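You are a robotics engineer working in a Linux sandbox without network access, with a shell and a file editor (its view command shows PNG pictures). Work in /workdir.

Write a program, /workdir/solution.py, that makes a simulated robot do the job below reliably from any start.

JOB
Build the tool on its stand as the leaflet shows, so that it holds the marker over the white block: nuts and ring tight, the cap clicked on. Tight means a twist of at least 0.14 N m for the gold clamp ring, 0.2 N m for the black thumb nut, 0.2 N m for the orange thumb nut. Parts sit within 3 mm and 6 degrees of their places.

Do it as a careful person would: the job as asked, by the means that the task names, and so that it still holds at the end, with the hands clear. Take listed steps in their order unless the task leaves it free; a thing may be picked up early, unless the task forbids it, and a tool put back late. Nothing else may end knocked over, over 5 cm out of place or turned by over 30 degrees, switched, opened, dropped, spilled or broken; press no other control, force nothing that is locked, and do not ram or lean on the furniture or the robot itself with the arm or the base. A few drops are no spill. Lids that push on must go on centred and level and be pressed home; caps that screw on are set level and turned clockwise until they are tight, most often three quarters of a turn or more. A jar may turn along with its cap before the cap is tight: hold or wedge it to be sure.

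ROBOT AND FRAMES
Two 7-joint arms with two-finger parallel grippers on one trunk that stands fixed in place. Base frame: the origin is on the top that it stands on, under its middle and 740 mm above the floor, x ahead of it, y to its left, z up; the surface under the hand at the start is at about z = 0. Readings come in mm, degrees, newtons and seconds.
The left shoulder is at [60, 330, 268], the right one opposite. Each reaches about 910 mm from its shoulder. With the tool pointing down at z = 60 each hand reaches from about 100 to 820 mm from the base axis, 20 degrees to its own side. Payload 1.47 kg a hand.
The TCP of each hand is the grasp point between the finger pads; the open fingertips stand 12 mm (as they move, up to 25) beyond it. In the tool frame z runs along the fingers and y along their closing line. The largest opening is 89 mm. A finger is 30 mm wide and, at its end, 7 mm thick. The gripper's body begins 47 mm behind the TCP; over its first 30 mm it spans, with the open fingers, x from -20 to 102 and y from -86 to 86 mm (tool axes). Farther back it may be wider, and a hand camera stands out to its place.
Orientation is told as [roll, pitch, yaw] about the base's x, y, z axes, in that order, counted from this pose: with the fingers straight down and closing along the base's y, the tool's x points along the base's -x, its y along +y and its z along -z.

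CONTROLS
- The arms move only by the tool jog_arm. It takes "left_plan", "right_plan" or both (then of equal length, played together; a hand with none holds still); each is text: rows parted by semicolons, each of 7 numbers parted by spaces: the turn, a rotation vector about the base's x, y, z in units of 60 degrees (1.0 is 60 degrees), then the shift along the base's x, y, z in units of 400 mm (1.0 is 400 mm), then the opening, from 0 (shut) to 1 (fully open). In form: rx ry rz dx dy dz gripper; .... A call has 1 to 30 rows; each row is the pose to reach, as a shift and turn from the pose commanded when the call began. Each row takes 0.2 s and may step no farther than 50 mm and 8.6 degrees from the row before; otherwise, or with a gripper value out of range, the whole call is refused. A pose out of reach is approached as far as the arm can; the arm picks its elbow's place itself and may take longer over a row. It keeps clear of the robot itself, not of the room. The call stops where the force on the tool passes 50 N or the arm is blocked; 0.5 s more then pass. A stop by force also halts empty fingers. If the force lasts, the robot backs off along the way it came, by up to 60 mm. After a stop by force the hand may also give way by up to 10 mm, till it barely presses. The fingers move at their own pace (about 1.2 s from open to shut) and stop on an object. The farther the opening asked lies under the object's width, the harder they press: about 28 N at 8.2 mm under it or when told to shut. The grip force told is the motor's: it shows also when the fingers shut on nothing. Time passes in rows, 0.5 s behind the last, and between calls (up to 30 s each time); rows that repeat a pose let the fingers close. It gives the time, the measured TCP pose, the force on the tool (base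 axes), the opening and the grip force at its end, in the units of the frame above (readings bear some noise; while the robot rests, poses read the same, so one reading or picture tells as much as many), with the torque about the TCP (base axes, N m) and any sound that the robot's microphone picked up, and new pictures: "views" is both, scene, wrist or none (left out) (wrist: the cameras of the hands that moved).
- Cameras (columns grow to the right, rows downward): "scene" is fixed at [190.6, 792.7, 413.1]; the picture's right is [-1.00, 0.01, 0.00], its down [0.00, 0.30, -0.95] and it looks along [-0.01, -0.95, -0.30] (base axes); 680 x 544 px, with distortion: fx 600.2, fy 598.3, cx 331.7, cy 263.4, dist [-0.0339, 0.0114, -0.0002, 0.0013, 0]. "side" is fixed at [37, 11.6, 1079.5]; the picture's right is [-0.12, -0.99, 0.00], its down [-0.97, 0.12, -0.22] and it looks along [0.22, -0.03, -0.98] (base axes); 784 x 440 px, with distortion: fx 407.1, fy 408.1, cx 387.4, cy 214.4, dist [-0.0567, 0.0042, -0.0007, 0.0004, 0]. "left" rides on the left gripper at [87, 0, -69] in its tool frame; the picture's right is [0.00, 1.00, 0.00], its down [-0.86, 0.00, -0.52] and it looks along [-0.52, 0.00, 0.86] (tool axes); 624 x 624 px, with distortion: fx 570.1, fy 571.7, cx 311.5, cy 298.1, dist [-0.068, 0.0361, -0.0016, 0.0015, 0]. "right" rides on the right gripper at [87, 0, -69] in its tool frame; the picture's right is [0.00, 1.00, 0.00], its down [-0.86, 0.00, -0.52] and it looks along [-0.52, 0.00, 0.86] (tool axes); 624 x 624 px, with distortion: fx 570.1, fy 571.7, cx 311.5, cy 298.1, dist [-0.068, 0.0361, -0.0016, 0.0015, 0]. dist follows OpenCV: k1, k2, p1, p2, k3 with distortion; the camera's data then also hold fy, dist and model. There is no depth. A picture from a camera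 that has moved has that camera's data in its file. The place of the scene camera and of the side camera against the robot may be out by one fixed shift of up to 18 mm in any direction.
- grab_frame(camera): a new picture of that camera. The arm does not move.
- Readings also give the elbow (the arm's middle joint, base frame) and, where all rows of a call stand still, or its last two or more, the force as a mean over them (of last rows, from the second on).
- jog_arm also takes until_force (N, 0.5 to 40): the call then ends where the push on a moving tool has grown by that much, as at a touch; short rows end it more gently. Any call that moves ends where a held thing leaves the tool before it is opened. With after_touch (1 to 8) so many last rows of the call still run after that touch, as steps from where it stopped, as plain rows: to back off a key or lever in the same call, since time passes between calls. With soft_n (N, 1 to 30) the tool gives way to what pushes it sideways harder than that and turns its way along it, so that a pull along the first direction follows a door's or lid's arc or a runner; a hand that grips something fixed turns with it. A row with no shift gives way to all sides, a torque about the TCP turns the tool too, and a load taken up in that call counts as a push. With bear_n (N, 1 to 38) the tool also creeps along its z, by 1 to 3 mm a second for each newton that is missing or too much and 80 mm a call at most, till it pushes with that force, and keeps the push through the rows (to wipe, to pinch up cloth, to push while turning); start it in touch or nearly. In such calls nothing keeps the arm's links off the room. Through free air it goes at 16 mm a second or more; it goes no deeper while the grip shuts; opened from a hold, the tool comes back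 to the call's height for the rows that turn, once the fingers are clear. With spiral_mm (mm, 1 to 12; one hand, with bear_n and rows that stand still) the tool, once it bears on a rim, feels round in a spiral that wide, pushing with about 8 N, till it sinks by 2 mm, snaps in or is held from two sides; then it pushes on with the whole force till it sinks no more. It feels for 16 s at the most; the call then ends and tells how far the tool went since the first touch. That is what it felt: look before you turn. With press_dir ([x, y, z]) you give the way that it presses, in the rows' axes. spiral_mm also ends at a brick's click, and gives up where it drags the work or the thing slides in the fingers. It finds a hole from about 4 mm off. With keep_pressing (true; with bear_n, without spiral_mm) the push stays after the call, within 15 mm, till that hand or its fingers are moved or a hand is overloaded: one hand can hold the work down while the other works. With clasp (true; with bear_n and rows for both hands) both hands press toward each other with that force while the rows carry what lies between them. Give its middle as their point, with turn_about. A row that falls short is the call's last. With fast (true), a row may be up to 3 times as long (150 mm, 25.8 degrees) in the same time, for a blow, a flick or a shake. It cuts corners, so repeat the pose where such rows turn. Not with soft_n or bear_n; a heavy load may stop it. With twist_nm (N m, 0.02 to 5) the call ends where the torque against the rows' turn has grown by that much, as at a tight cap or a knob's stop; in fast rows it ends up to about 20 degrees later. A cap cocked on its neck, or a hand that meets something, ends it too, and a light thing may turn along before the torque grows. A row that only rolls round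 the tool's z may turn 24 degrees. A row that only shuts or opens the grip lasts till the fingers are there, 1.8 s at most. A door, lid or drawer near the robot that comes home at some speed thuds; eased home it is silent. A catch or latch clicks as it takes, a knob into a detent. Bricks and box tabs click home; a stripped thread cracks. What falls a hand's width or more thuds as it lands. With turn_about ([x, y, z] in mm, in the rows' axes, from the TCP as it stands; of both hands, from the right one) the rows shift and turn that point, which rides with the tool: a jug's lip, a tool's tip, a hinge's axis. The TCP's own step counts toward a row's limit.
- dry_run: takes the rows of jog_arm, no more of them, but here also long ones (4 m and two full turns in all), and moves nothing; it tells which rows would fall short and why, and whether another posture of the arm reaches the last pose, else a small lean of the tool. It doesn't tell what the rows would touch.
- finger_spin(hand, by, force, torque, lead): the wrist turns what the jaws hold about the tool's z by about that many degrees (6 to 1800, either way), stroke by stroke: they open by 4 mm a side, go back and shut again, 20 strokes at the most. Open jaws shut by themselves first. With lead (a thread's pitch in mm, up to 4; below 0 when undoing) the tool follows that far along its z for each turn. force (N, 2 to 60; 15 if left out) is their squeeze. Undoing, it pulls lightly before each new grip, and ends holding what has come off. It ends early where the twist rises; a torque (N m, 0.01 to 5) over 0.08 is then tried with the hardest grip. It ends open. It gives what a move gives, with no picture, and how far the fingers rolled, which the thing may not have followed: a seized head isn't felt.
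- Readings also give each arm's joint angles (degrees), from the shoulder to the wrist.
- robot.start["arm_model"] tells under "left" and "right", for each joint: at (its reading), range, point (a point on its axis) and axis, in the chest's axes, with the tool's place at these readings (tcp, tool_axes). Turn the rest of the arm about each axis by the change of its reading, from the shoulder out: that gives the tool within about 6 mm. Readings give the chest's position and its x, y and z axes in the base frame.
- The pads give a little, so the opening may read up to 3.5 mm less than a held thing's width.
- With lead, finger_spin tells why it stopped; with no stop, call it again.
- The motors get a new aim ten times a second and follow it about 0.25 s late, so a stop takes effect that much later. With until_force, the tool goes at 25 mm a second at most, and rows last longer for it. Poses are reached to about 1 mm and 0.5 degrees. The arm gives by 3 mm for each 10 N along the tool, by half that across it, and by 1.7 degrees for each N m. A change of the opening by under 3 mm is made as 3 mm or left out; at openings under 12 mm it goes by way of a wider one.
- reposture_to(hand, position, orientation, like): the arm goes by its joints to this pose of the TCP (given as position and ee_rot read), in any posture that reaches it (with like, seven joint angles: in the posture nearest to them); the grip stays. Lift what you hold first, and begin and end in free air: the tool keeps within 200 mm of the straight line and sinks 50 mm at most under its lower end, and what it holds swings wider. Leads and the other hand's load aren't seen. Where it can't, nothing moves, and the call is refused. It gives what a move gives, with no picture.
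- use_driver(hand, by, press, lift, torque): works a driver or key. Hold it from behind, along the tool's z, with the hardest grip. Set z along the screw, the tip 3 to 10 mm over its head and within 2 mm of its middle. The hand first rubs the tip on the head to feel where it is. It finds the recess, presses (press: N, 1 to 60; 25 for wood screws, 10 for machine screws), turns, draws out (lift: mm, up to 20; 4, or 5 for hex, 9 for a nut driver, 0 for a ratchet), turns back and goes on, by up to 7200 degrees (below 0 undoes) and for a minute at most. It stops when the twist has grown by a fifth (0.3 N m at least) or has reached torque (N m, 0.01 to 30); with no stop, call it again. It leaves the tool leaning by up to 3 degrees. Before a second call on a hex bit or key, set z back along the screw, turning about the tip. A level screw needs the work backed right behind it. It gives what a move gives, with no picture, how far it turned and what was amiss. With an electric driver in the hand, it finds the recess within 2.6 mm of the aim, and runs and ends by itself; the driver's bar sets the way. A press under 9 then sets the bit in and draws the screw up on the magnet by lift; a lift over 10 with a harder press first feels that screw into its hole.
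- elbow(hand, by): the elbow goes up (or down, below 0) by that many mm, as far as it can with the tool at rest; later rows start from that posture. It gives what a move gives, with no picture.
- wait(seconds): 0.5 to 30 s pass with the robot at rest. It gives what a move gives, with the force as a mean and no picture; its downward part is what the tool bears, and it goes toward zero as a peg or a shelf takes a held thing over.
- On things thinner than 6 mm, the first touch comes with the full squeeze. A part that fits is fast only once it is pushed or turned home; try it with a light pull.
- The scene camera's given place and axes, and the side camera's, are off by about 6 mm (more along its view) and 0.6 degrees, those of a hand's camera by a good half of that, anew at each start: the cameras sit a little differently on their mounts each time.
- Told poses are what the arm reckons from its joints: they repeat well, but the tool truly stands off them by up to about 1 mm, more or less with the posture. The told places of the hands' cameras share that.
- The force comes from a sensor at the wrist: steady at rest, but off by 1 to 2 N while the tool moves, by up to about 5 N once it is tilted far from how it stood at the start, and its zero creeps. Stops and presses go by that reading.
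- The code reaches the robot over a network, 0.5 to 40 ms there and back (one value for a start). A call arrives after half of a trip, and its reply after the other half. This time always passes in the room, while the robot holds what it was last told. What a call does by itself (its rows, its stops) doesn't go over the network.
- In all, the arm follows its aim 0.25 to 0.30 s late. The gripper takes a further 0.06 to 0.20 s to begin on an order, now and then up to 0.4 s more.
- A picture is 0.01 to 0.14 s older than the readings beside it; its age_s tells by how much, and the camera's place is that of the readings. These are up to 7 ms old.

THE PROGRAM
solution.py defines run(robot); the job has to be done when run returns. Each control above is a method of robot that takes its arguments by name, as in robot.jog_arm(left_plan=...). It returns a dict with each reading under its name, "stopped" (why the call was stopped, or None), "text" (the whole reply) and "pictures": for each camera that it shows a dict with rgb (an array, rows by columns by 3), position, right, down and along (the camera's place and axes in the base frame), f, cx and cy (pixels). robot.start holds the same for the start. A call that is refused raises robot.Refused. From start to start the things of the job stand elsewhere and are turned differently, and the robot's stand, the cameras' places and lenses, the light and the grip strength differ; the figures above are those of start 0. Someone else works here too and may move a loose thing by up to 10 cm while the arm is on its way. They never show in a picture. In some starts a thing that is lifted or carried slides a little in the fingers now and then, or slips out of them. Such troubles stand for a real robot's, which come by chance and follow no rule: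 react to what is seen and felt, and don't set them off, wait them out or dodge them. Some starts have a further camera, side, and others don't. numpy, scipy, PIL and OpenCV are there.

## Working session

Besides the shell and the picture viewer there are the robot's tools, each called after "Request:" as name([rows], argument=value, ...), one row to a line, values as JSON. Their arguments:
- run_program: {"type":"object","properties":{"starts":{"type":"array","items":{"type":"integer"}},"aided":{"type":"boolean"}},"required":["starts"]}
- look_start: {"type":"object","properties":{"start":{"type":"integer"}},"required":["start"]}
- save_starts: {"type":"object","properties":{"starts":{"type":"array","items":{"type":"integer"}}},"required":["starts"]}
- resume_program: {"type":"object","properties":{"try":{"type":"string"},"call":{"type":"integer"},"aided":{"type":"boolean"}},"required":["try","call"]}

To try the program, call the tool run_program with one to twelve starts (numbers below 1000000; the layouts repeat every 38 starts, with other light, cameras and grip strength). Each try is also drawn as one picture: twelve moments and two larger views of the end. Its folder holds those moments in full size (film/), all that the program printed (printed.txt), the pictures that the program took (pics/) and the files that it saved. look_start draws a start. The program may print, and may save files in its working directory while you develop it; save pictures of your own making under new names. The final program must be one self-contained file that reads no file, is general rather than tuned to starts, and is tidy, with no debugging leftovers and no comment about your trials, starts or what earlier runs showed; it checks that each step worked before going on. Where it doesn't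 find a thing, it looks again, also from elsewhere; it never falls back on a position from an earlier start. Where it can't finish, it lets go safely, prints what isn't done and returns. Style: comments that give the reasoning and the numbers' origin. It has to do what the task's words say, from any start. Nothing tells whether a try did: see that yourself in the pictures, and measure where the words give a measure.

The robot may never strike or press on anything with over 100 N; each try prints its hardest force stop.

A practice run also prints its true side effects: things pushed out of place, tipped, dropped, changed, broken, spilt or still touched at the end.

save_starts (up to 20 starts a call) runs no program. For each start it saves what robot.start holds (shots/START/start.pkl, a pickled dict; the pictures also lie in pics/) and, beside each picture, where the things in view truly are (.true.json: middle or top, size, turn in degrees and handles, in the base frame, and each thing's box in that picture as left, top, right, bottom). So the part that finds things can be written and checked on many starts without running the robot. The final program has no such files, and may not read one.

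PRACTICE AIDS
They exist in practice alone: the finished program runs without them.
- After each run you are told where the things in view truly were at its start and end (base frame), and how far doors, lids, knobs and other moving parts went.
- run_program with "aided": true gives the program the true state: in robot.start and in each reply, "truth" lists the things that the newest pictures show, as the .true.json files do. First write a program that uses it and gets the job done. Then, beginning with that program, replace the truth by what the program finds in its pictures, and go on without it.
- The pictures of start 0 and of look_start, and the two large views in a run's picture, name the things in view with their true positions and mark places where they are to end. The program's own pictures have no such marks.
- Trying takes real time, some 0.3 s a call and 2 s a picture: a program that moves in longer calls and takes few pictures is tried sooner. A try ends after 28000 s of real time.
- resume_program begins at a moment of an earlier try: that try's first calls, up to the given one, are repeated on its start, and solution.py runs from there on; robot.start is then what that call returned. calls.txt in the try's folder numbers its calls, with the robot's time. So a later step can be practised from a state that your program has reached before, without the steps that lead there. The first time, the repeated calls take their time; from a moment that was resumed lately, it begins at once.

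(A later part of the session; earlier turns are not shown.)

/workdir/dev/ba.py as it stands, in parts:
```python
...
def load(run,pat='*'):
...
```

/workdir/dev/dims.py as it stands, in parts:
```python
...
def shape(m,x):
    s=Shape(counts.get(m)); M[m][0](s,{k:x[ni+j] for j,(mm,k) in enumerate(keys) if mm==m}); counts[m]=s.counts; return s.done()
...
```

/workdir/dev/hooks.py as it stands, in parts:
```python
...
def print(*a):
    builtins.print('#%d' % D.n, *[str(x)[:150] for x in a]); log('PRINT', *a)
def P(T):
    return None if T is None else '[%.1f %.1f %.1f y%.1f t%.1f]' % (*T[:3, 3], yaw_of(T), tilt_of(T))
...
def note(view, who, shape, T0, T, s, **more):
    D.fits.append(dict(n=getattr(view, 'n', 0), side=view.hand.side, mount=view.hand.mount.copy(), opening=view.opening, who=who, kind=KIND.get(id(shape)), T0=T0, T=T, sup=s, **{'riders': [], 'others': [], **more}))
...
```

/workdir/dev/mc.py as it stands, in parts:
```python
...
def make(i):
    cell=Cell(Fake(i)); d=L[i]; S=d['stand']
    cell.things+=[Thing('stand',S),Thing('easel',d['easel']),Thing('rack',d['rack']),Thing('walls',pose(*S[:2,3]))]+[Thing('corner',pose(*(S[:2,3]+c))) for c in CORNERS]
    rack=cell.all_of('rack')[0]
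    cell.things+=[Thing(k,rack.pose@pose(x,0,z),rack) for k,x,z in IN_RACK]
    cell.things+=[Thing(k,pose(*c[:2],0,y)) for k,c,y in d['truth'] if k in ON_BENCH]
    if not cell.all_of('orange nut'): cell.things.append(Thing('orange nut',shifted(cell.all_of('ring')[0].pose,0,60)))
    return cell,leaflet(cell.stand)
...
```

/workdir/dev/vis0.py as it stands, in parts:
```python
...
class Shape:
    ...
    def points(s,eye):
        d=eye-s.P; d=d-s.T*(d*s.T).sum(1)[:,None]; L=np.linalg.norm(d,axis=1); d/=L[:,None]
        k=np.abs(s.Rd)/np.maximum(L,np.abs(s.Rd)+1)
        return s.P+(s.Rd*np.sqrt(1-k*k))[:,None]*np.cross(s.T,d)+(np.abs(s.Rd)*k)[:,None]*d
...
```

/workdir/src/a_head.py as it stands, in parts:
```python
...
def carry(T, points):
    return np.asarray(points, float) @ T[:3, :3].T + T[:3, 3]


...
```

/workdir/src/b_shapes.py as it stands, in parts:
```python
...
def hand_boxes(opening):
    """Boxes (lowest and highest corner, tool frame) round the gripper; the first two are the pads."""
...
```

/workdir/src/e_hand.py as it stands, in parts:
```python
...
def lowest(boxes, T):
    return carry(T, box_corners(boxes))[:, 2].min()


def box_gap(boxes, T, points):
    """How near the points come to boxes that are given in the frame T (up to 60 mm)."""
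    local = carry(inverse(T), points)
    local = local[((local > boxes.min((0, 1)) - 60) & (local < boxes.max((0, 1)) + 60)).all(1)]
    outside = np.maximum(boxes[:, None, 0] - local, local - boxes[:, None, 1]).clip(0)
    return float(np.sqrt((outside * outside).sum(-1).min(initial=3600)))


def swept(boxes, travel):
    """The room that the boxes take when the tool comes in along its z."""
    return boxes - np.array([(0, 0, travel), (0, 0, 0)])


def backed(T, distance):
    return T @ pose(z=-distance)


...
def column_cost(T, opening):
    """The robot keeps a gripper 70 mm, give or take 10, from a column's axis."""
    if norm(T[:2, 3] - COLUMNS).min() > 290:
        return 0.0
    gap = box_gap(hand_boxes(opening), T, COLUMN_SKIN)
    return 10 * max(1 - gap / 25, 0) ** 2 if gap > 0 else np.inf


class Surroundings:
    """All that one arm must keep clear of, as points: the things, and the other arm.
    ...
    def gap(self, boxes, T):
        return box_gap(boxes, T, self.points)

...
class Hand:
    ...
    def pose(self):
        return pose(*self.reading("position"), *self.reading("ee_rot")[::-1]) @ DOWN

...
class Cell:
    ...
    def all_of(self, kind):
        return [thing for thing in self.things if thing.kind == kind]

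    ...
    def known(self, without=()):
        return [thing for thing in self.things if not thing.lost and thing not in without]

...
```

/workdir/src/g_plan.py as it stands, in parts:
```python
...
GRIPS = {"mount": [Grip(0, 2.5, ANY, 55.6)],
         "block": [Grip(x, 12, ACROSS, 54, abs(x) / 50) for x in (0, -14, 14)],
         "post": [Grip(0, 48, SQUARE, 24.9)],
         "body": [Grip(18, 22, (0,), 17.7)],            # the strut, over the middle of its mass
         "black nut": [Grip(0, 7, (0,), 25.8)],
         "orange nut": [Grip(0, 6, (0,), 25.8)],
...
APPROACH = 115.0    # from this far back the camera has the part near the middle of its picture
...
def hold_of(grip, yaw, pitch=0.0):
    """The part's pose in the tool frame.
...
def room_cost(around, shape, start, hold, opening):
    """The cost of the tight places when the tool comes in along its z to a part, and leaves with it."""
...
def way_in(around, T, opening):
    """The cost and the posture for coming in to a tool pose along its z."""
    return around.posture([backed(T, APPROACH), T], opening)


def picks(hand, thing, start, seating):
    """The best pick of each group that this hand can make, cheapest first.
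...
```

```bash
cd /workdir; cat src/d_arm*; cat dev/t37.py; cat dev/mc.py; cat dev/fake.py; cat /tmp/mc_n2.txt | tail -50
```

```text
# ---------------------------------------------------------------- arm kinematics

def turning(axis, angles):
    """Rotation matrices about one axis, for an array of angles in radians."""
    K = np.cross(np.eye(3), axis)
    angles = np.asarray(angles)[..., None, None]
    return np.eye(3) + np.sin(angles) * K + (1 - np.cos(angles)) * (K @ K)


def apply(matrices, vectors):
    return (matrices @ vectors[..., None])[..., 0]


def turn_onto(axis, p, q):
    """The angle about the axis that turns p toward q."""
    return np.arctan2((np.cross(axis, p) * q).sum(-1), (p * q).sum(-1) - (p @ axis) * (q @ axis))


def turns_giving(axis, p, q, product):
    """The two angles about the axis at which p, once turned, has this dot product with q (nan if none)."""
    size = norm(np.cross(axis, p)) * norm(np.cross(axis, q))
    cosine = (product - (p @ axis) * (q @ axis)) / np.maximum(size, 1e-9)
    spread = np.arccos(np.where(np.abs(cosine) <= 1.001, np.clip(cosine, -1, 1), np.nan))
    return turn_onto(axis, p, q) + np.multiply.outer((-1, 1), spread)


class Arm:
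    """One arm's joints, as robot.start["arm_model"] tells them."""

    def __init__(self, model, chest):
        self.at, self.limits = np.array(model["at"]), np.array(model["range"])
        self.axes = np.array(model["axis"]) @ chest[:3, :3].T
        self.axes /= norm(self.axes)[:, None]
        self.points = carry(chest, model["point"])
        home = np.eye(4)
        home[:3, :3] = Rotation.from_matrix(np.transpose(model["tool_axes"])).as_matrix()
        home[:3, 3] = model["tcp"]
        self.home = chest @ home
        self.shoulder, upper, elbow, wrist, _, flange = self.points[1:]
        knuckle = flange - 97 * self.home[:3, 2]
        # Balls round the links: the joint that each rides behind, its middle and its radius.
        housing = self.shoulder + 65 * self.axes[1] * self.axes[0, 2]
        balls = ([(1, p, 55) for p in (housing, housing + 0.3 * (upper - self.shoulder))]
                 + [(2, p, 58) for p in np.linspace(self.shoulder, upper, 5)[1:]] + [(3, elbow, 75)]
                 + [(3, p, r) for p, r in zip(np.linspace(elbow, wrist, 7)[1:], (85, 75, 62, 55, 55, 58))]
                 + [(5, knuckle, 52), (5, flange, 45)])
        self.ball_joint, self.ball_middle, self.ball_radius = (np.array(column) for column in zip(*balls))

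    def links(self, joints):
        """How each link has moved from the model's own posture, for an array of postures."""
        angles = np.radians(joints - self.at)
        moves, total = [], np.eye(4)
        for k in range(7):
            step = np.zeros(angles.shape[:-1] + (4, 4))
            step[..., :3, :3] = turning(self.axes[k], angles[..., k])
            step[..., :3, 3] = self.points[k] - step[..., :3, :3] @ self.points[k]
            step[..., 3, 3] = 1
            total = total @ step
            moves.append(total)
        return np.stack(moves, -3)

    def tool(self, joints):
        return self.links(joints)[..., 6, :, :] @ self.home

    def balls(self, joints):
        moves = self.links(joints)[..., self.ball_joint, :, :]
        return apply(moves[..., :3, :3], self.ball_middle) + moves[..., :3, 3]

    def postures(self, T):
        """All postures that reach a tool pose, 2 degrees inside the limits.

        Joint 7 is stepped through, beginning where the arm lies in one upright
        plane. For each step the others follow in closed form, as the axes of
        joints 1 to 3 meet in the shoulder and those of 5 and 6 in the wrist.
        """
        a, shoulder, elbow, wrist = self.axes, self.shoulder, self.points[3], self.points[4]
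        G = T @ inverse(self.home)
        outward = G[:3, :3].T @ ((T[:3, 3] - shoulder) * (1, 1, 0))
        t7 = np.pi / 2 - turn_onto(a[6], a[5], outward) + np.radians(np.arange(0, 360, 6.0))
        back = turning(a[6], -t7)
        R = G[:3, :3] @ back
        span = carry(G, back @ (wrist - self.points[6]) + self.points[6]) - shoulder
        forearm, upper = wrist - elbow, shoulder - elbow
        t4 = turns_giving(a[3], forearm, upper, (forearm @ forearm + upper @ upper - norm(span) ** 2) / 2)
        span4, span6 = forearm - turning(a[3], -t4) @ upper, apply(R.swapaxes(-1, -2), span)
        t6 = turns_giving(a[5], span6, a[4], span4 @ a[4])
        t5 = turn_onto(a[4], apply(turning(a[5], t6), span6), span4)
        R3 = R @ (turning(a[3], t4) @ turning(a[4], t5) @ turning(a[5], t6)).swapaxes(-1, -2)
        t2 = turns_giving(a[1], a[2], a[0], R3 @ a[2] @ a[0])
        t1 = turn_onto(a[0], turning(a[1], t2) @ a[2], R3 @ a[2])
        rest = (turning(a[0], t1) @ turning(a[1], t2)).swapaxes(-1, -2) @ R3
        t3 = turn_onto(a[2], a[3], rest @ a[3])
        joints = np.degrees(np.stack(np.broadcast_arrays(t1, t2, t3, t4, t5, t6, t7), -1)).reshape(-1, 7) + self.at
        middle = self.limits.mean(1)
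        joints = wrap(joints[~np.isnan(joints).any(1)] - middle) + middle
        return joints[self.slack(joints).min(1) > 2]

    def slack(self, joints):
        return np.minimum(joints - self.limits[:, 0], self.limits[:, 1] - joints)

    def strain(self, joints):
        """Near 0 for an easy posture: elbow up, arm in one plane, no joint near its end.

        A wrist that is bent backward costs much, as the way out of that posture tips the load.
        """
        near_end = np.maximum(1 - self.slack(joints) / (20, 20, 20, 14, 20, 20, 25), 0) ** 2
        stretched = np.maximum(1 - (joints[..., 3] - 20) / 25, 0) ** 2     # the arm is straight at about 23 degrees
        return 4 * near_end.sum(-1) + 3 * stretched + ((joints[..., [2, 4]] / 50) ** 2).sum(-1) + 12 * (joints[..., 5] < 0)
from fake import *
import time
cell,steps=load_state('042_start53','12'); step=steps[12]
cost,thing,pick,spot=plan(cell,step,[(t,t.pose) for t in cell.all_of('plate')])
h=pick.hand; print(h.side,pick.pitch,P(spot))
T0=pose(-12.4,-187.7,139.8,-68.3,-15.1,-0.2)@DOWN
cell.readings=cell.robot.setq('right',[154,-59,-38,167,-26,82,31],T0); cell.readings['right_grip_width']=44; h.aim=h.pose
h.load,h.hold,h.held,h.pick,h.opening=thing,pick.hold,44,pick,0
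T=backed(spot@inverse(h.hold),APPROACH); q=way_in(Surroundings(h,later=True),spot@inverse(h.hold),60)[1]; print(q)
around=Surroundings(h); arm=h.arm
for level in range(140,620,40):
    ends=h.exit(h.pose,h.joints,level,around,44),h.exit(T,q,level,around,44)
    if None in ends: print(level,[e is None for e in ends]); continue
    (up,over),stops=zip(*ends); path=np.linspace(*stops,20)
    print(level,P(up),stops[0].round(),'arm',around.arm_gap(path).min().round(),'tool',np.array([around.tool_gap(P_,44) for P_ in arm.tool(path)]).round())
try: print(h.route(T,q,around,0,44))
except Trouble as e: print(e)
"""mc.py mode layouts...: offline planning over layouts; mode n = nominal, d = with drops"""
from fake import *
import time
L=pickle.load(open('/workdir/dev/layouts.pkl','rb'))
def make(i):
    cell=Cell(Fake(i)); d=L[i]; S=d['stand']
    cell.things+=[Thing('stand',S),Thing('easel',d['easel']),Thing('rack',d['rack']),Thing('walls',pose(*S[:2,3]))]+[Thing('corner',pose(*(S[:2,3]+c))) for c in CORNERS]
    rack=cell.all_of('rack')[0]
    cell.things+=[Thing(k,rack.pose@pose(x,0,z),rack) for k,x,z in IN_RACK]
    cell.things+=[Thing(k,pose(*c[:2],0,y)) for k,c,y in d['truth'] if k in ON_BENCH]
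    if not cell.all_of('orange nut'): cell.things.append(Thing('orange nut',shifted(cell.all_of('ring')[0].pose,0,60)))
    return cell,leaflet(cell.stand)
def dropped(cell,thing,rng):
    kind,shape=thing.kind,thing.shape
    pts=np.concatenate([carry(t.pose,t.shape.skin) for t in cell.known(without=[thing])]); tree=cKDTree(pts[:,:2])
    while True:
        c=thing.middle[:2]+rng.normal(size=2)*(70 if kind in DISCS else 30 if kind in LONG else 15); yaw=rng.uniform(0,360)
        if not cell.on_bench(np.array([[*c,0]]))[0]: continue
        if kind in LONG:
            r=GRIPS[kind][0].width/2; half=shape.middle[2]; s=np.linspace(-half,half,41); d=pose(yaw=yaw)[:2,0]
            h=np.array([pts[k,2].max(initial=0) for k in tree.query_ball_point(c+s[:,None]*d,max(r,2.5))])
            if h.max()>32: continue
            z,slope=max((h[a]+(h[b]-h[a])*(0-s[a])/(s[b]-s[a]),(h[b]-h[a])/(s[b]-s[a])) for a in range(20) for b in range(21,41))
            if abs(slope)>.7: continue
            return centred(shape,pose(yaw=yaw,pitch=90-np.degrees(np.arctan(slope))),np.r_[c,z+r])
        T=pose(yaw=yaw,pitch=rng.choice([0,0,0,90,180]) if kind in DISCS else 0)
        T=centred(shape,T,np.r_[c,0]); T=shifted(T,z=-carry(T,shape.skin)[:,2].min())
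        h=np.array([pts[k,2].max(initial=0) for k in tree.query_ball_point(carry(T,shape.skin[::3])[:,:2],4)])
        if h.max()<1: return T
        if h.max()-h.min()<1 and h.max()<21: return shifted(T,z=h.max())
def chain(cell,step,only=None):
    out=[]
    for _ in range(4):
        t0=time.time(); cost,thing,pick,spot=plan(cell,step,[(t,t.pose) for t in cell.all_of(step.kind) if not t.placed and (only is None or t is only)])
        if pick is None: return out+['NONE(%.0fs)'%(time.time()-t0)],None,None
        out.append('%s%.1f'%(pick.hand.side[0],cost)+('/%d'%pick.pitch if pick.pitch else '')+('(%.0fs)'%(time.time()-t0) if time.time()-t0>8 else ''))
        if spot is None: return out,thing,pick
        thing.pose,thing.base=come_to_rest(thing.shape,spot),None
    return out+['LOOP'],None,None
def stroke_of(cell,step,holds,opening):
    opts=[(*best_seat(Surroundings(h,[step.thing],later=True),step,hold,opening),h,hold) for h in cell.hands for hold in holds]
    c,yaw,q,h,hold=min(opts,key=lambda o:o[0])
    if yaw is None: return 'NOROOM'
    if not step.torque: return '%.1f'%c
    T=step.thing.pose@pose(yaw=yaw)@inverse(hold); Q=h.arm.postures(T); cell.robot.setq(h.side,Q[norm(Q-q).argmin()],T); cell.readings=cell.robot.r
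    keep=m.Surroundings.__init__.__defaults__; m.Surroundings.__init__.__defaults__=((),True,0.0)
    try: return '%s%.1f:%d'%(h.side[0],c,swing(h,T,step.thing)[1])
    except Trouble: return 'NOSWING'
    finally: m.Surroundings.__init__.__defaults__=keep
if __name__=='__main__':
  mode=sys.argv[1]
  for i in map(int,sys.argv[2:]):
    cell,steps=make(i); rng=np.random.default_rng(i+int(os.environ.get('SEED',0))); line=[]
    for k,step in enumerate(steps):
        if mode=='d':
            thing=[t for t in cell.all_of(step.kind) if not t.placed][0]; keep=thing.pose,thing.base
            thing.pose=T=dropped(cell,thing,rng); thing.base=None
            out,th,pick=chain(cell,step,thing); thing.pose,thing.base=keep
            print('D',i,k,step.kind,P(T),' '.join(out),flush=True)
            if th is None or float(out[0][1:].split('/')[0].split('(')[0])>14: pickle.dump(T,open(f'/tmp/mc_{i}_{k}_{os.environ.get("SEED",0)}.pkl','wb'))
        else:
            out,thing,pick=chain(cell,step)
            thing=thing or [t for t in cell.all_of(step.kind) if not t.placed][0]
        step.note(thing,0)
        if mode=='n':
            if step.torque: out.append('T'+stroke_of(cell,step,[hold_of(GRIPS[step.kind][0],0)],GRIPS[step.kind][0].width+RELEASE))
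            if step.presses: out.append('P'+stroke_of(cell,step,[inverse(tool_pose((0,0,thing.shape.edges[:,2].max()+fingertip(0)),0))],0))
            pass
            line.append(step.kind[:3]+' '+','.join(out))
    if mode=='n': print('N',i,' | '.join(line),flush=True)
"""a kinematic stand-in for the robot, for planning checks"""
import sys,io; sys.path.insert(0,'/workdir/dev')
from lib import *
class Refused(Exception): pass
class Fake:
    Refused=Refused
    def __init__(s,i):
        s.start=pickle.load(open(f'/workdir/shots/{i%38}/start.pkl','rb')); s.r=dict(s.start)
        s.arm={h:Arm(s.start['arm_model'][h],pose(*s.start['chest position'])) for h in('left','right')}; s.n=0
    def setq(s,h,q,T):
        s.r=dict(s.r); s.r[h+'_joint angles']=list(q); s.r[h+'_position']=list(T[:3,3]); s.r[h+'_ee_rot']=list(Rotation.from_matrix((T@DOWN)[:3,:3]).as_euler('xyz',degrees=True)); s.r['stopped']=None; s.n+=1
        return s.r
    def reposture_to(s,hand,position,orientation,like): return s.setq(hand,like,pose(*position,*orientation[::-1])@DOWN)
    def jog_arm(s,**k):
        h='left' if 'left_plan' in k else 'right'; row=np.array(k[h+'_plan'].split(';')[-1].split(),float)
        T=pose(*s.r[h+'_position'],*s.r[h+'_ee_rot'][::-1])@DOWN; T=twisted(T,np.r_[row[3:6]*400,np.radians(row[:3]*60)],T[:3,3])
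        Q=s.arm[h].postures(T); q=Q[norm(Q-s.r[h+'_joint angles']).argmin()]; s.setq(h,q,T); s.r[h+'_grip_width']=row[6]*88.8; return s.r
    def dry_run(s,**k): return {'stopped':None}
    def grab_frame(s,camera): return {'pictures':s.start['pictures']}
def load_state(run,name):
    st=pickle.load(open(f'/workdir/runs/{run}/state_{name}.pkl','rb')); r=Fake(int(run.split('start')[1]))
    class Loader(pickle.Unpickler):
        def persistent_load(self,p): return m.__dict__[p[1]] if p[0]=='c' else SHAPES[p[1]] if p[0]=='s' else r
    cell,saved=Loader(io.BytesIO(st['blob'])).load(); r.r.update(cell.readings)
    for h in cell.hands: r.arm[h.side]=h.arm
    steps=leaflet(cell.stand)
    for s,d in zip(steps,saved): s.__dict__.update(d)
    return cell,steps
def P(T): return None if T is None else '[%.1f %.1f %.1f y%.1f t%.1f]' % (*T[:3, 3], yaw_of(T), tilt_of(T))
np.set_printoptions(precision=2,suppress=True,linewidth=200)
N 0 mou r8.7 | blo r2.8 | pos l0.1 | pos l7.2/-30,l0.1 | bod l1.2 | bla l0.6,Tl0.6:180 | bla l1.5,Tl1.2:45 | rod l0.5,P0.5 | rod r0.8,P0.5 | car r2.4 | spr r1.0 | spr r1.2 | pla r1.1 | ora l0.7,Tr0.7:180 | mar r0.6,P0.0 | rin r9.5/-30(13s),r2.4,Tl0.8:60 | cap r0.8,P0.0
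N 1 mou r1.0 | blo r8.1/-30,r0.0 | pos l0.9 | pos l6.9/-15,l0.1 | bod l0.0 | bla l0.6,Tl0.6:180 | bla r1.8,Tl1.2:45 | rod l0.5,P0.5 | rod l0.8,P0.5 | car l2.2 | spr l1.0 | spr l1.2 | pla r3.1 | ora l1.5,Tl0.7:180 | mar r0.6,P0.0 | rin r2.4,Tr0.8:60 | cap l0.8,P0.0
N 2 mou l1.0 | blo r2.0 | pos l1.5 | pos l1.4 | bod l6.7/-15,l0.0 | bla l0.9,Tl0.9:180 | bla l1.5,Tl1.5:45 | rod l0.5,P0.5 | rod r0.8,P0.5 | car l8.2/-30,l0.7 | spr l1.0 | spr l1.2 | pla l9.1/30,l0.3 | ora l0.7,Tl0.7:180 | mar l0.6,P0.0 | rin r0.8,Tr0.8:60 | cap l0.8,P0.0
N 3 mou l1.0(10s) | blo r11.1/-30,r2.9 | pos l3.0 | pos l11.2/-30,r4.2 | bod l0.0 | bla l0.6(11s),Tr0.6:180 | bla r1.4,Tl1.2:45 | rod r0.5,P0.5 | rod r0.8,P0.5 | car r0.7 | spr l1.0 | spr r1.2 | pla r5.5 | ora l0.7,Tr0.7:180 | mar r0.6,P0.0 | rin r1.8,Tr0.8:60 | cap r0.8,P0.0
N 4 mou r1.0 | blo l4.8 | pos l5.2 | pos l3.9 | bod l1.4 | bla l3.5,Tl3.5:180 | bla l10.3/-15(57s),l3.2,Tl3.2:40 | rod l0.5(8s),P0.5 | rod l0.8,P0.5 | car l0.7 | spr l1.0(9s) | spr r1.2 | pla l0.3 | ora l0.9(10s),Tl0.7:180 | mar l0.6,P0.0 | rin r4.3,Tl0.8:60 | cap l0.8,P0.0
N 5 mou r2.1 | blo r0.4 | pos l0.1 | pos l0.8 | bod l3.4 | bla l0.6(14s),Tl0.6:180 | bla r1.2,Tr1.2:40 | rod r0.5,P0.5 | rod r0.8,P0.5 | car r0.7 | spr r1.0 | spr r1.2 | pla r0.3 | ora r0.7,Tr0.7:180 | mar r0.6,P0.0 | rin r5.7(13s),Tr0.8:60 | cap r0.8,P0.0
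N 6 mou r1.0 | blo r0.0 | pos l0.9 | pos l0.5 | bod l5.7 | bla l0.6,Tl0.6:180 | bla l1.2,Tl1.2:45 | rod l0.5,P0.5 | rod l0.8,P0.5 | car r6.6 | spr l1.0 | spr l1.2 | pla l2.2 | ora r0.7,Tl0.7:180 | mar r0.6,P0.0 | rin r0.8,Tl0.8:60 | cap l0.8,P0.0
N 7 mou r9.3/-15(9s),l2.3 | blo r1.1 | pos r0.1 | pos r0.1 | bod l4.3 | bla r0.6,Tr0.6:180 | bla l1.4,Tr1.2:40 | rod r0.5,P0.5 | rod r0.8,P0.5 | car r2.4 | spr r1.0 | spr r1.2 | pla r0.3 | ora l1.6,Tr0.7:180 | mar r0.6,P0.0 | rin r0.9,Tr0.8:60 | cap r0.8,P0.0
N 8 mou r8.1/-30,r1.0 | blo r7.7 | pos r0.1 | pos l0.1 | bod l4.2 | bla l7.6/-30(18s),l0.6,Tr0.6:180 | bla l8.7/-30(8s),l1.2,Tr1.2:40 | rod r0.5,P0.5 | rod r0.8,P0.5 | car r1.0 | spr l1.0 | spr r1.2 | pla l0.3 | ora r0.7,Tr0.7:180 | mar r0.6,P0.0 | rin r3.5,Tr0.8:60 | cap r0.8,P0.0
N 9 mou r9.5 | blo r3.7 | pos r0.1 | pos r0.1 | bod l8.0 | bla r0.6,Tr0.6:180 | bla r12.2/-30(16s),r1.2,Tr1.2:40 | rod r0.5,P0.5 | rod r0.8,P0.5 | car r2.2 | spr r1.0 | spr r1.2 | pla r6.2 | ora r0.7,Tr0.7:180 | mar r0.6,P0.0 | rin r0.8,Tr0.8:60 | cap r0.8,P0.0
N 10 mou r11.6/-30(8s),r4.5 | blo r2.2 | pos l0.1 | pos r0.2 | bod r0.0 | bla l0.6,Tl0.6:180 | bla r8.6/-30(11s),r1.2,Tr1.2:45 | rod r0.5,P0.5 | rod r0.8,P0.5 | car r0.8 | spr r1.0 | spr r1.2 | pla NONE(0s) | ora r4.5,Tr0.7:180 | mar r0.6,P0.0 | rin r1.2,Tr0.8:60 | cap r0.8,P0.0
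N 11 mou l2.7 | blo r6.7 | pos l0.1 | pos r0.1 | bod l11.4/-15,l2.5 | bla l0.6,Tl0.6:180 | bla l1.2,Tl1.2:45 | rod r0.5,P0.5 | rod r0.8,P0.5 | car r0.7 | spr r1.0 | spr r1.2 | pla r0.4 | ora l0.7,Tl0.7:180 | mar r0.6,P0.0 | rin r2.7,Tr0.8:60 | cap r0.8,P0.0
N 12 mou r8.1/-30,r1.0 | blo r11.2/-30,r0.0 | pos l0.1 | pos l3.5 | bod l9.2/-30,l2.2 | bla l0.6,Tr0.6:180 | bla l8.3/-30,l1.2,Tl1.2:45 | rod l0.5,P0.5 | rod l0.8,P0.5 | car r3.2 | spr l1.0 | spr l1.2 | pla l0.3 | ora l0.7,Tl0.7:180 | mar r0.6,P0.0 | rin r2.7,Tr0.8:60 | cap r0.8,P0.0
N 13 mou l1.5 | blo r0.0 | pos l1.5 | pos l1.4 | bod l1.6 | bla l0.9,Tl0.9:180 | bla l1.5,Tl1.5:45 | rod l0.5,P0.5 | rod r0.8,P0.5 | car l9.9/-30,r0.7 | spr l1.0 | spr r1.2 | pla r7.9/-30,l0.3 | ora l0.8,Tl0.7:180 | mar l0.6,P0.0 | rin l0.8,Tl0.8:60 | cap l0.8,P0.0
N 14 mou l1.2 | blo r3.5 | pos l0.1 | pos l2.5 | bod l0.0 | bla r0.6,Tl0.6:180 | bla l7.5(12s),l1.2,Tl1.2:45 | rod l0.5,P0.5 | rod l0.8,P0.5 | car r3.0 | spr l1.0 | spr r1.2 | pla r0.5 | ora l9.0/-30(14s),l0.7,Tl0.7:180 | mar r0.6,P0.0 | rin r4.9,Tr0.8:60 | cap r0.8,P0.0
N 15 mou l3.6 | blo r3.3 | pos r0.1 | pos l7.4/-30,l0.2 | bod r0.6 | bla r0.6,Tl0.6:180 | bla l9.4/-30(9s),r1.2,Tr1.2:40 | rod r0.5,P0.5 | rod r0.8,P0.5 | car r9.3/30,r0.7 | spr r1.0 | spr r1.2 | pla r11.5/-15,r0.3 | ora l5.6(9s),Tr0.7:180 | mar r0.6,P0.0 | rin r0.8,Tr0.8:60 | cap r0.8,P0.0
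N 16 mou r8.1/-30(10s),r1.0 | blo r3.9 | pos l0.1 | pos r0.1 | bod l6.0,r0.0 | bla r1.3,Tl0.6:180 | bla r5.7(16s),Tr1.2:40 | rod r0.5,P0.5 | rod r0.8,P0.5 | car r5.2 | spr r1.0 | spr r1.2 | pla r8.1/-30,r0.3 | ora l1.4,Tr0.7:180 | mar r0.6,P0.0 | rin r1.6,Tr0.8:60 | cap r0.8,P0.0
N 17 mou l1.0 | blo l0.0 | pos l0.1 | pos l0.1 | bod l4.4 | bla l0.6,Tl0.6:180 | bla l1.2,Tl1.2:45 | rod l0.5,P0.5 | rod r0.8,P0.5 | car r2.2 | spr l1.0 | spr l1.2 | pla r7.0/-15,r0.3 | ora l0.7,Tl0.7:180 | mar r0.6,P0.0 | rin r8.2/-30(15s),r0.8,Tr0.8:60 | cap l0.8,P0.0
N 18 mou r2.9 | blo r6.1 | pos r0.1 | pos l0.1 | bod l4.4 | bla r0.6,Tr0.6:180 | bla l1.2,Tl1.2:45 | rod l0.5,P0.5 | rod r0.8,P0.5 | car r0.7 | spr l1.0 | spr r1.2 | pla l2.5 | ora r0.7,Tr0.7:180 | mar r0.6,P0.0 | rin r0.8,Tr0.8:60 | cap r0.8,P0.0
N 19 mou r8.4/-30,r1.0 | blo r0.0 | pos r0.1 | pos l0.1 | bod r8.5,r2.5 | bla l0.6,Tl0.6:180 | bla l7.9/-15,r1.2,Tr1.2:40 | rod r0.5,P0.5 | rod r0.8,P0.5 | car r7.7 | spr r1.0 | spr r1.2 | pla l0.3 | ora l8.7/-40(14s),r0.7,Tr0.7:180 | mar r0.6,P0.0 | rin r0.8,Tr0.8:60 | cap r0.8,P0.0
N 20 mou l1.0 | blo r0.0 | pos l0.1 | pos l0.7 | bod l1.7 | bla l0.6,Tl0.6:180 | bla r1.2,Tl1.2:45 | rod l0.5,P0.5 | rod r0.8,P0.5 | car r2.5 | spr r1.0 | spr r1.2 | pla r3.9 | ora l7.5/-15(17s),r0.7,Tr0.7:180 | mar r0.6,P0.0 | rin r7.3(9s),Tr0.8:60 | cap r0.8,P0.0
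N 21 mou l1.0 | blo r9.3/-40,l0.0 | pos l0.1 | pos l0.1 | bod r0.1 | bla l2.2,Tl0.6:180 | bla l3.2,Tr1.2:40 | rod r0.5,P0.5 | rod r0.8,P0.5 | car r8.3/-30,r1.1 | spr r1.0 | spr r1.2 | pla r0.3 | ora l9.4/-40(14s),r0.7,Tr0.7:180 | mar r0.6,P0.0 | rin r0.8,Tr0.8:60 | cap r0.8,P0.0
N 22 mou l2.3 | blo r9.3/-30,r0.8 | pos l0.1 | pos l7.8/-30,l0.1 | bod l3.6 | bla r0.6,Tr0.6:180 | bla l1.2,Tl1.2:45 | rod l0.5,P0.5 | rod r0.8,P0.5 | car l2.9 | spr l1.0 | spr r1.2 | pla l0.3 | ora l0.7,Tr0.7:180 | mar r0.6,P0.0 | rin r0.8,Tr0.8:60 | cap r0.8,P0.0
N 23 mou l1.0 | blo r7.5/-30,l0.4 | pos l0.1 | pos l4.5 | bod l0.0 | bla r0.6,Tl0.6:180 | bla l8.3/-30(9s),l1.2,Tl1.2:45 | rod l0.5,P0.5 | rod r0.8,P0.5 | car r2.5 | spr l1.0 | spr r1.2 | pla r0.3 | ora l12.9/-40(12s),l0.7,Tl0.7:180 | mar r0.6,P0.0 | rin r7.9/-30(9s),r0.8,Tr0.8:60 | cap r0.8,P0.0
N 24 mou r1.0 | blo r0.1 | pos l0.1 | pos l0.5 | bod l11.7/-30,l2.3 | bla l0.6,Tr0.6:180 | bla r1.3,Tr1.2:40 | rod r0.5,P0.5 | rod r0.8,P0.5 | car r1.9 | spr l1.0 | spr r1.2 | pla l0.3 | ora r1.0,Tr0.7:180 | mar r0.6,P0.0 | rin r7.9/-15(9s),r0.8,Tr0.8:60 | cap r0.8,P0.0
N 25 mou r7.3/-15,r1.0 | blo r1.4 | pos l2.3 | pos l8.0/-30,l0.7 | bod l0.0 | bla l0.6,Tl0.6:180 | bla l2.7,Tl1.2:45 | rod r0.5,P0.5 | rod r0.8,P0.5 | car r1.7 | spr r1.0 | spr r1.2 | pla r2.5 | ora r0.7,Tr0.7:180 | mar r0.6,P0.0 | rin l0.8,Tr0.8:60 | cap r0.8,P0.0
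N 26 mou r8.0/-30(8s),l1.0 | blo r0.0 | pos l0.1 | pos l0.6 | bod l8.7/-15,r0.0 | bla l0.6,Tl0.6:180 | bla l1.2,Tl1.2:45 | rod r0.5,P0.5 | rod r0.8,P0.5 | car r7.1 | spr r1.0 | spr r1.2 | pla r7.1/15,r0.4 | ora l1.0,Tr0.7:180 | mar r0.6,P0.0 | rin r1.4,Tr0.8:60 | cap r0.8,P0.0
N 27 mou r8.2/-30(11s),l1.0 | blo r8.3/30,l0.0 | pos l0.1 | pos r0.1 | bod l7.2/-30,r0.0 | bla l0.6,Tl0.6:180 | bla r1.2,Tr1.2:40 | rod r0.5,P0.5 | rod r0.8,P0.5 | car r3.9 | spr r1.0 | spr r1.2 | pla r0.3 | ora l0.7,Tr0.7:180 | mar r0.6,P0.0 | rin r0.8,Tr0.8:60 | cap r0.8,P0.0
N 28 mou r1.0 | blo r0.0 | pos l0.9 | pos l1.1 | bod l0.0 | bla l0.6,Tl0.6:180 | bla l1.2,Tl1.2:45 | rod l0.5,P0.5 | rod l0.8,P0.5 | car l0.7 | spr l1.0 | spr l1.2 | pla l0.3 | ora l2.5,Tl0.7:180 | mar l0.6,P0.0 | rin r7.0/-15(9s),l0.8,Tl0.8:60 | cap l0.8,P0.0
N 29 mou l1.0 | blo l0.0 | pos l0.9 | pos l2.4 | bod l0.1 | bla l0.6,Tl0.6:180 | bla l9.7/-30(14s),l1.2,Tl1.2:45 | rod l0.5,P0.5 | rod l0.8,P0.5 | car l6.3/-15,l0.7 | spr l1.0 | spr l1.2 | pla r1.7 | ora r0.7,Tl0.7:180 | mar l0.6,P0.0 | rin r0.8,Tl0.8:60 | cap l0.8,P0.0
N 30 mou r5.7(9s) | blo r2.3 | pos l0.1 | pos r0.5 | bod r0.0 | bla l0.6,Tl0.6:180 | bla r1.2,Tr1.2:40 | rod r0.5,P0.5 | rod r0.8,P0.5 | car r0.7 | spr r1.0 | spr r1.2 | pla r0.3 | ora r1.1,Tr0.7:180 | mar r0.6,P0.0 | rin r1.7,Tr0.8:60 | cap r0.8,P0.0
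N 31 mou l1.0 | blo l0.7 | pos l0.9 | pos l7.5/-30,l0.1 | bod l0.0 | bla l0.6,Tl0.6:180 | bla l4.8,Tl1.2:45 | rod l0.5,P0.5 | rod l0.8,P0.5 | car r0.7 | spr l1.0 | spr l1.2 | pla r9.8/-30,r1.6 | ora l0.7,Tl0.7:180 | mar l0.6,P0.0 | rin l10.1/-30(10s),r2.5,Tl0.8:60 | cap l0.8,P0.0
N 32 mou r1.0 | blo r0.0 | pos l0.9 | pos l12.1/45,r0.5 | bod l0.5 | bla l0.6,Tl0.6:180 | bla l10.1/-30(15s),r2.9,Tl1.2:45 | rod l0.5,P0.5 | rod r0.8,P0.5 | car r4.9 | spr l1.0 | spr l1.2 | pla r8.4/-30,l0.3 | ora r0.7,Tl0.7:180 | mar r0.6,P0.0 | rin r9.3/-30(14s),l0.8,Tl0.8:60 | cap r0.8,P0.0
N 33 mou r1.9 | blo r7.2/-30,r0.0 | pos r0.1 | pos l0.1 | bod l7.8/-15,r0.0 | bla r0.6,Tl0.6:180 | bla l1.5,Tr1.2:40 | rod r0.5,P0.5 | rod r0.8,P0.5 | car r0.7 | spr r1.0 | spr r1.2 | pla r2.0 | ora r0.7,Tr0.7:180 | mar r0.6,P0.0 | rin r0.8,Tr0.8:60 | cap r0.8,P0.0
N 34 mou l1.0 | blo r8.6/-30,l0.0 | pos l0.9 | pos l0.1 | bod l4.0 | bla l8.9/-15(35s),l2.4,Tl0.6:180 | bla l15.9/-30(19s),r2.9,Tl1.2:45 | rod l0.5,P0.5 | rod l0.8,P0.5 | car r1.7 | spr l1.0 | spr r1.2 | pla l2.0 | ora l0.7,Tl0.7:180 | mar r0.6,P0.0 | rin l1.1,Tl0.8:60 | cap l0.8,P0.0
N 35 mou l1.0 | blo r0.0 | pos r0.1 | pos l0.1 | bod l3.2 | bla r0.6,Tr0.6:180 | bla l8.4/-30(12s),l1.2,Tl1.2:45 | rod l0.5,P0.5 | rod l0.8,P0.5 | car r7.9/-30,r0.8 | spr l1.0 | spr l1.2 | pla r0.5 | ora l4.7,Tr0.7:180 | mar r0.7,P0.0 | rin r2.6,Tr0.8:60 | cap l0.8,P0.0
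N 36 mou r1.1 | blo r1.9 | pos l0.2 | pos l0.1 | bod l0.0 | bla l1.4,Tl0.6:180 | bla l9.1/-30(10s),l1.2,Tl1.2:45 | rod l0.5,P0.5 | rod l0.8,P0.5 | car l2.4 | spr l1.0 | spr l1.2 | pla l1.4 | ora r1.5,Tl0.7:180 | mar r0.6,P0.0 | rin r1.2,Tr0.8:60 | cap l0.8,P0.0
N 37 mou l9.2/-30,l1.9 | blo r1.0 | pos l0.1 | pos l8.3/-30,l0.6 | bod l0.0 | bla r0.6,Tl0.6:180 | bla l1.4,Tl1.2:45 | rod r0.5,P0.5 | rod r0.8,P0.5 | car r0.7 | spr r1.0 | spr l1.2 | pla r3.0 | ora l0.7,Tl0.7:180 | mar r0.6,P0.0 | rin r0.9,Tr0.8:60 | cap l0.8,P0.0
```

```bash
cd /workdir/dev; cat > t39.py <<'EOF'
from mc import *
import matplotlib; matplotlib.use('Agg')
cell,steps=make(10)
for s in steps[:12]:
    th=[t for t in cell.all_of(s.kind) if not t.placed][0]; s.note(th,0)
th=cell.all_of('plate')[0]; print(P(th.pose))
for t in cell.things:
    if not t.placed: print(t.kind,P(t.pose))
for hand in cell.hands:
    around=Surroundings(hand,[th],later=True)
    for grip in GRIPS['plate']:
        for yaw in grip.yaws:
            for pitch in (-60,-45,-40,-30,-15,0,15,30,45):
                hold=hold_of(grip,yaw,pitch); T=th.pose@inverse(hold)
                rc=room_cost(around,th.shape,th.pose,hold,grip.width+9)
                w=way_in(around,T,grip.width+9)[0]
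                if w<1e3 or rc<1e3: print(hand.side,yaw,pitch,'room %.1f way %.1f col %.1f'%(rc,w,column_cost(T,grip.width+9)), 'low',lowest(hand_boxes(grip.width+9)[4:],T).round(1))
EOF
timeout 300 python t39.py 2>&1 | tail -80
```

```text
Traceback (most recent call last):
  File "/workdir/dev/t39.py", line 2, in <module>
    import matplotlib; matplotlib.use('Agg')
    ^^^^^^^^^^^^^^^^^
ModuleNotFoundError: No module named 'matplotlib'
```

```bash
cd /workdir/dev; sed -i '/matplotlib/d' t39.py; timeout 300 python t39.py 2>&1 | tail -80
```

```text
[587.0 -559.0 0.0 y74.0 t0.0]
trunk [0.0 0.0 0.0 y0.0 t0.0]
stand [290.0 -264.0 0.0 y-90.0 t0.0]
easel [510.0 -296.0 0.0 y6.0 t0.0]
rack [425.0 -507.0 0.0 y-90.0 t0.0]
walls [290.0 -264.0 0.0 y0.0 t0.0]
corner [603.0 -734.0 0.0 y0.0 t0.0]
corner [603.0 203.0 0.0 y0.0 t0.0]
cap [425.0 -557.0 20.0 y-90.0 t0.0]
marker [425.0 -597.0 23.0 y-90.0 t0.0]
plate [587.0 -559.0 0.0 y74.0 t0.0]
orange nut [96.0 -120.0 0.0 y-167.0 t0.0]
ring [292.0 -463.0 0.0 y19.0 t0.0]
right 0 -45 room inf way 1.4 col 0.0 low -4.3
right 0 -40 room inf way 1.1 col 0.0 low 7.1
right 0 -30 room inf way 0.5 col 0.0 low 29.5
right 0 -15 room inf way 0.2 col 0.0 low 41.7
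right 0 0 room inf way 0.8 col 0.0 low 43.5
right 180 0 room inf way 0.8 col 0.0 low 43.5
right 180 15 room inf way 0.2 col 0.0 low 41.7
right 180 30 room inf way 0.5 col 0.0 low 37.8
right 180 45 room inf way 1.4 col 0.0 low 31.5
right 90 0 room inf way 0.8 col 0.0 low 43.3
right 90 15 room inf way 0.4 col 0.0 low 41.6
right 90 30 room inf way 3.5 col 0.0 low 37.7
right 90 45 room inf way 8.9 col 0.0 low 31.3
right 270 -60 room inf way 12.7 col 0.0 low -37.4
right 270 -45 room inf way 8.9 col 0.0 low -3.9
right 270 -40 room inf way 6.8 col 0.0 low 7.5
right 270 -30 room inf way 3.5 col 0.0 low 30.0
right 270 -15 room inf way 1.4 col 0.0 low 41.6
right 270 0 room inf way 2.0 col 0.0 low 43.3
```

```bash
cd /workdir/dev; cat > t39.py <<'EOF'
from mc import *
cell,steps=make(10)
for s in steps[:12]:
    th=[t for t in cell.all_of(s.kind) if not t.placed][0]; s.note(th,0)
th=cell.all_of('plate')[0]; print(P(th.pose))
hand=cell.hands[1]
for grip in GRIPS['plate']:
    for yaw in grip.yaws:
        for pitch in (-45,-40,-30,-15,0,15,30,45):
            hold=hold_of(grip,yaw,pitch); T=th.pose@inverse(hold)
            around=Surroundings(hand,[th],later=True)
            w=way_in(around,T,grip.width+9)[0]
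            if w>1e3: continue
            boxes=swept(hand_boxes(grip.width+5),APPROACH)
            g={t.kind:(round(box_gap(boxes,T,carry(t.pose,t.shape.skin)),1),[k for k in range(len(boxes)) if box_gap(boxes[k:k+1],T,carry(t.pose,t.shape.skin))<3]) for t in cell.known(without=[th])}
            print(yaw,pitch,{k:v for k,v in g.items() if v[0]<10}, 'self',round(box_gap(boxes,inverse(hold),th.shape.skin),1),'padlow',lowest(boxes[:2],T).round(1),'leave',[round(around.gap(th.shape.bounds,backed(T,d)@hold)) for d in (80,50,25)])
EOF
timeout 300 python t39.py 2>&1 | tail -80; ls /workdir/shots/10/ /workdir/shots/10/pics
```

```text
[587.0 -559.0 0.0 y74.0 t0.0]
0 -45 {} self 2.5 padlow 3.0 leave [1, 9, 25]
0 -40 {} self 2.5 padlow 3.1 leave [2, 12, 26]
0 -30 {} self 2.5 padlow 3.2 leave [10, 18, 29]
0 -15 {} self 2.5 padlow 3.2 leave [22, 29, 32]
0 0 {'easel': (0.0, [10])} self 2.5 padlow 3.8 leave [28, 27, 26]
180 0 {'easel': (0.0, [11, 12])} self 2.5 padlow 3.8 leave [28, 27, 26]
180 15 {'easel': (0.0, [12])} self 2.5 padlow 3.2 leave [22, 29, 32]
180 30 {'easel': (3.1, [])} self 2.5 padlow 3.2 leave [10, 18, 29]
180 45 {} self 2.5 padlow 3.0 leave [1, 9, 25]
90 0 {'easel': (0.0, [7, 8])} self 2.5 padlow 3.7 leave [28, 27, 26]
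90 15 {'easel': (0.0, [5, 7, 8])} self 2.5 padlow 3.1 leave [26, 21, 24]
90 30 {'easel': (0.0, [5, 7, 8])} self 2.5 padlow 3.1 leave [24, 18, 22]
90 45 {'easel': (0.0, [5, 7, 8]), 'marker': (6.7, [])} self 2.5 padlow 3.0 leave [21, 17, 20]
270 -45 {'easel': (0.0, [4, 6, 8]), 'rack': (0.0, [12]), 'marker': (6.7, [])} self 2.5 padlow 3.0 leave [21, 17, 20]
270 -40 {'easel': (0.0, [4, 6, 8]), 'rack': (0.0, [12])} self 2.5 padlow 3.0 leave [22, 17, 20]
270 -30 {'easel': (0.0, [4, 6, 8])} self 2.5 padlow 3.1 leave [24, 18, 22]
270 -15 {'easel': (0.0, [4, 6, 8])} self 2.5 padlow 3.1 leave [26, 21, 24]
270 0 {'easel': (0.0, [6, 8])} self 2.5 padlow 3.7 leave [28, 27, 26]
/workdir/shots/10/:
pics
start.pkl

/workdir/shots/10/pics:
000_left.json
000_left.png
000_left.true.json
000_right.json
000_right.png
000_right.true.json
000_scene.json
000_scene.png
000_scene.true.json
000_side.json
000_side.png
000_side.true.json
```

```bash
cd /workdir/dev; cat >> t39.py <<'EOF'
grip=GRIPS['plate'][0]; hold=hold_of(grip,0,-15); T=th.pose@inverse(hold); boxes=hand_boxes(57)
around=Surroundings(hand,[th],later=True)
print(lowest(boxes[:2],T),lowest(boxes[4:],T),box_gap(swept(boxes, APPROACH), inverse(hold), th.shape.skin),around.gap(swept(boxes, APPROACH), T),room_cost(around,th.shape,th.pose,hold,57))
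local=carry(inverse(T),around.points); B=swept(boxes,APPROACH)
d=np.sqrt((np.maximum(B[:,None,0]-local,local-B[:,None,1]).clip(0)**2).sum(-1)).min(0); print(around.points[d.argmin()],d.min())
print([ (p.cost,p.pitch) for p in picks(hand,th,th.pose,False)])
for d in (80,50,25): print(around.gap(th.shape.bounds,backed(T,d)@hold))
EOF
timeout 300 python t39.py 2>&1 | tail -8
```

```text
270 -15 {'easel': (0.0, [4, 6, 8])} self 2.5 padlow 3.1 leave [26, 21, 24]
270 0 {'easel': (0.0, [6, 8])} self 2.5 padlow 3.7 leave [28, 27, 26]
3.937194569967666 41.73771131779259 4.4999999999999964 0.0 inf
[ 547.78 -676.45   72.  ] 0.0
[]
22.472957516145723
28.912453667066817
32.219645617001525
```

```bash
cd /workdir/dev; cat > t39.py <<'EOF'
from mc import *
cell,steps=make(10)
for s in steps[:12]:
    th=[t for t in cell.all_of(s.kind) if not t.placed][0]; s.note(th,0)
th=cell.all_of('plate')[0]; print(P(th.pose))
hand=cell.hands[1]
for grip in GRIPS['plate'][:1]:
    for yaw in grip.yaws:
        for pitch in range(-45,61,5):
            hold=hold_of(grip,yaw,pitch); T=th.pose@inverse(hold)
            around=Surroundings(hand,[th],later=True)
            w=way_in(around,T,grip.width+9)[0]
            if w>1e3: continue
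            boxes=swept(hand_boxes(grip.width+9),APPROACH)
            g={t.kind+str(i):(round(box_gap(boxes,T,carry(t.pose,t.shape.skin)),1),[k for k in range(len(boxes)) if box_gap(boxes[k:k+1],T,carry(t.pose,t.shape.skin))<3]) for i,t in enumerate(cell.known(without=[th]))}
            print(yaw,pitch,'%.1f'%w,{k:v for k,v in g.items() if v[0]<10},'leave',[round(around.gap(th.shape.bounds,backed(T,d)@hold)) for d in (80,50,25)])
EOF
timeout 300 python t39.py 2>&1 | tail -80; python - <<'EOF'
import json
for c in ('side','scene'):
    d=json.load(open(f'/workdir/shots/10/pics/000_{c}.true.json'))
    print(str(d)[:1500])
EOF
```

```text
[587.0 -559.0 0.0 y74.0 t0.0]
0 -45 1.4 {'corner5': (0.0, [1, 3, 5, 7, 8, 9, 11, 12])} leave [1, 9, 25]
0 -40 1.1 {'corner5': (0.0, [1, 5, 8, 9, 11, 12])} leave [2, 12, 26]
0 -35 0.8 {'corner5': (0.0, [8, 9, 11, 12])} leave [7, 15, 28]
0 -30 0.5 {'corner5': (0.0, [8, 11, 12])} leave [10, 18, 29]
0 -25 0.2 {'corner5': (0.0, [11, 12])} leave [12, 21, 31]
0 -20 0.2 {'corner5': (0.0, [12])} leave [17, 25, 33]
0 -15 0.2 {'corner5': (0.0, [12])} leave [22, 29, 32]
0 -10 0.1 {'corner5': (0.0, [12])} leave [29, 33, 30]
0 -5 0.0 {'corner5': (4.8, [])} leave [35, 30, 28]
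0 0 0.8 {'easel2': (0.0, [10])} leave [28, 27, 26]
180 0 0.8 {'easel2': (0.0, [11, 12])} leave [28, 27, 26]
180 5 0.0 {'easel2': (0.0, [12])} leave [35, 30, 28]
180 10 0.1 {'easel2': (0.0, [11, 12])} leave [29, 33, 30]
180 15 0.2 {'easel2': (0.0, [12])} leave [22, 29, 32]
180 20 0.2 {'easel2': (0.0, [12])} leave [17, 25, 33]
180 25 0.2 {'easel2': (0.0, [12]), 'corner5': (7.3, [])} leave [12, 21, 31]
180 30 0.5 {'easel2': (3.1, []), 'corner5': (0.6, [10])} leave [10, 18, 29]
180 35 0.8 {'corner5': (0.0, [8, 9, 10])} leave [7, 15, 28]
180 40 1.1 {'corner5': (0.0, [0, 4, 8, 9, 10])} leave [2, 12, 26]
180 45 1.4 {'corner5': (0.0, [0, 2, 4, 6, 8, 9, 10])} leave [1, 9, 25]
180 50 1.8 {'corner5': (0.0, [0, 2, 4, 6, 8, 9, 10])} leave [0, 6, 23]
{'time_s': 0.0, 'things': [{'name': 'block mount', 'centre': [149.0, -474.0, 17.0], 'size': [56.0, 56.0, 34.0], 'yaw': 52.0, 'tilt': 0, 'foot_top_z': [0.0, 34.0]}, {'name': 'white sample block', 'centre': [337.0, -728.0, 21.0], 'size': [90.0, 54.0, 43.0], 'yaw': -67.0, 'tilt': 0, 'foot_top_z': [0.0, 43.0], 'box': [422, 96, 444, 126]}, {'name': 'profile post', 'centre': [258.0, -51.0, 38.0], 'size': [25.0, 25.0, 75.0], 'yaw': -83.0, 'tilt': 0, 'foot_top_z': [0.0, 75.0], 'box': [301, 279, 322, 310]}, {'name': 'profile post', 'centre': [441.0, -215.0, 38.0], 'size': [25.0, 25.0, 75.0], 'yaw': 174.0, 'tilt': 0, 'foot_top_z': [0.0, 75.0], 'box': [284, 191, 303, 221]}, {'name': 'tool body', 'centre': [268.0, 102.0, 54.0], 'size': [203.0, 48.0, 108.0], 'yaw': -1.0, 'tilt': 0, 'foot_top_z': [0.0, 108.0], 'box': [214, 319, 307, 396]}, {'name': 'guide rod', 'centre': [425.0, -413.0, 52.0], 'size': [6.0, 6.0, 95.0], 'yaw': -90.0, 'tilt': 3, 'foot_top_z': [4.0, 99.0], 'box': [345, 140, 348, 164]}, {'name': 'coil spring', 'centre': [426.0, -487.0, 37.0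], 'size': [11.0, 11.0, 34.0], 'yaw': -90.0, 'tilt': 0, 'foot_top_z': [20.0, 54.0]}, {'name': 'guide rod', 'centre': [425.0, -453.0, 52.0], 'size': [6.0, 6.0, 95.0], 'yaw': -90.0, 'tilt': 3, 'foot_top_z': [4.0, 99.0], 'box': [354, 132, 357, 155]}, {'name': 'coil spring', 'centre': [426.0, -522.0, 37.0], 'size': [11.0, 11.0, 34.0], 'yaw': -90.0, 'tilt': 0, 'foot_top_z': [20.0, 54.0], 'box': [368, 129, 372, 140]}, {'name': 'marker carriage', '
{'time_s': 0.0, 'things': [{'name': 'block mount', 'centre': [149.0, -474.0, 17.0], 'size': [56.0, 56.0, 34.0], 'yaw': 52.0, 'tilt': 0, 'foot_top_z': [0.0, 34.0], 'box': [258, 268, 287, 292]}, {'name': 'white sample block', 'centre': [337.0, -728.0, 21.0], 'size': [90.0, 54.0, 43.0], 'yaw': -67.0, 'tilt': 0, 'foot_top_z': [0.0, 43.0], 'box': [120, 246, 166, 274]}, {'name': 'profile post', 'centre': [258.0, -51.0, 38.0], 'size': [25.0, 25.0, 75.0], 'yaw': -83.0, 'tilt': 0, 'foot_top_z': [0.0, 75.0], 'box': [322, 336, 350, 404]}, {'name': 'profile post', 'centre': [441.0, -215.0, 38.0], 'size': [25.0, 25.0, 75.0], 'yaw': 174.0, 'tilt': 0, 'foot_top_z': [0.0, 75.0], 'box': [139, 321, 166, 383]}, {'name': 'tool body', 'centre': [268.0, 102.0, 54.0], 'size': [203.0, 48.0, 108.0], 'yaw': -1.0, 'tilt': 0, 'foot_top_z': [0.0, 108.0], 'box': [304, 384, 491, 513]}, {'name': 'guide rod', 'centre': [425.0, -413.0, 52.0], 'size': [6.0, 6.0, 95.0], 'yaw': -90.0, 'tilt': 3, 'foot_top_z': [4.0, 99.0], 'box': [127, 267, 134, 315]}, {'name': 'coil spring', 'centre': [426.0, -487.0, 37.0], 'size': [11.0, 11.0, 34.0], 'yaw': -90.0, 'tilt': 0, 'foot_top_z': [20.0, 54.0], 'box': [117, 280, 125, 301]}, {'name': 'guide rod', 'centre': [425.0, -453.0, 52.0], 'size': [6.0, 6.0, 95.0], 'yaw': -90.0, 'tilt': 3, 'foot_top_z': [4.0, 99.0], 'box': [122, 261, 129,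 307]}, {'name': 'coil spring', 'centre': [426.0, -522.0, 37.0], 'size': [11.0, 11.0, 34.0], 'yaw': -90.0, 'tilt': 0, 'foot_top_z': [20.0, 54.0], 
```

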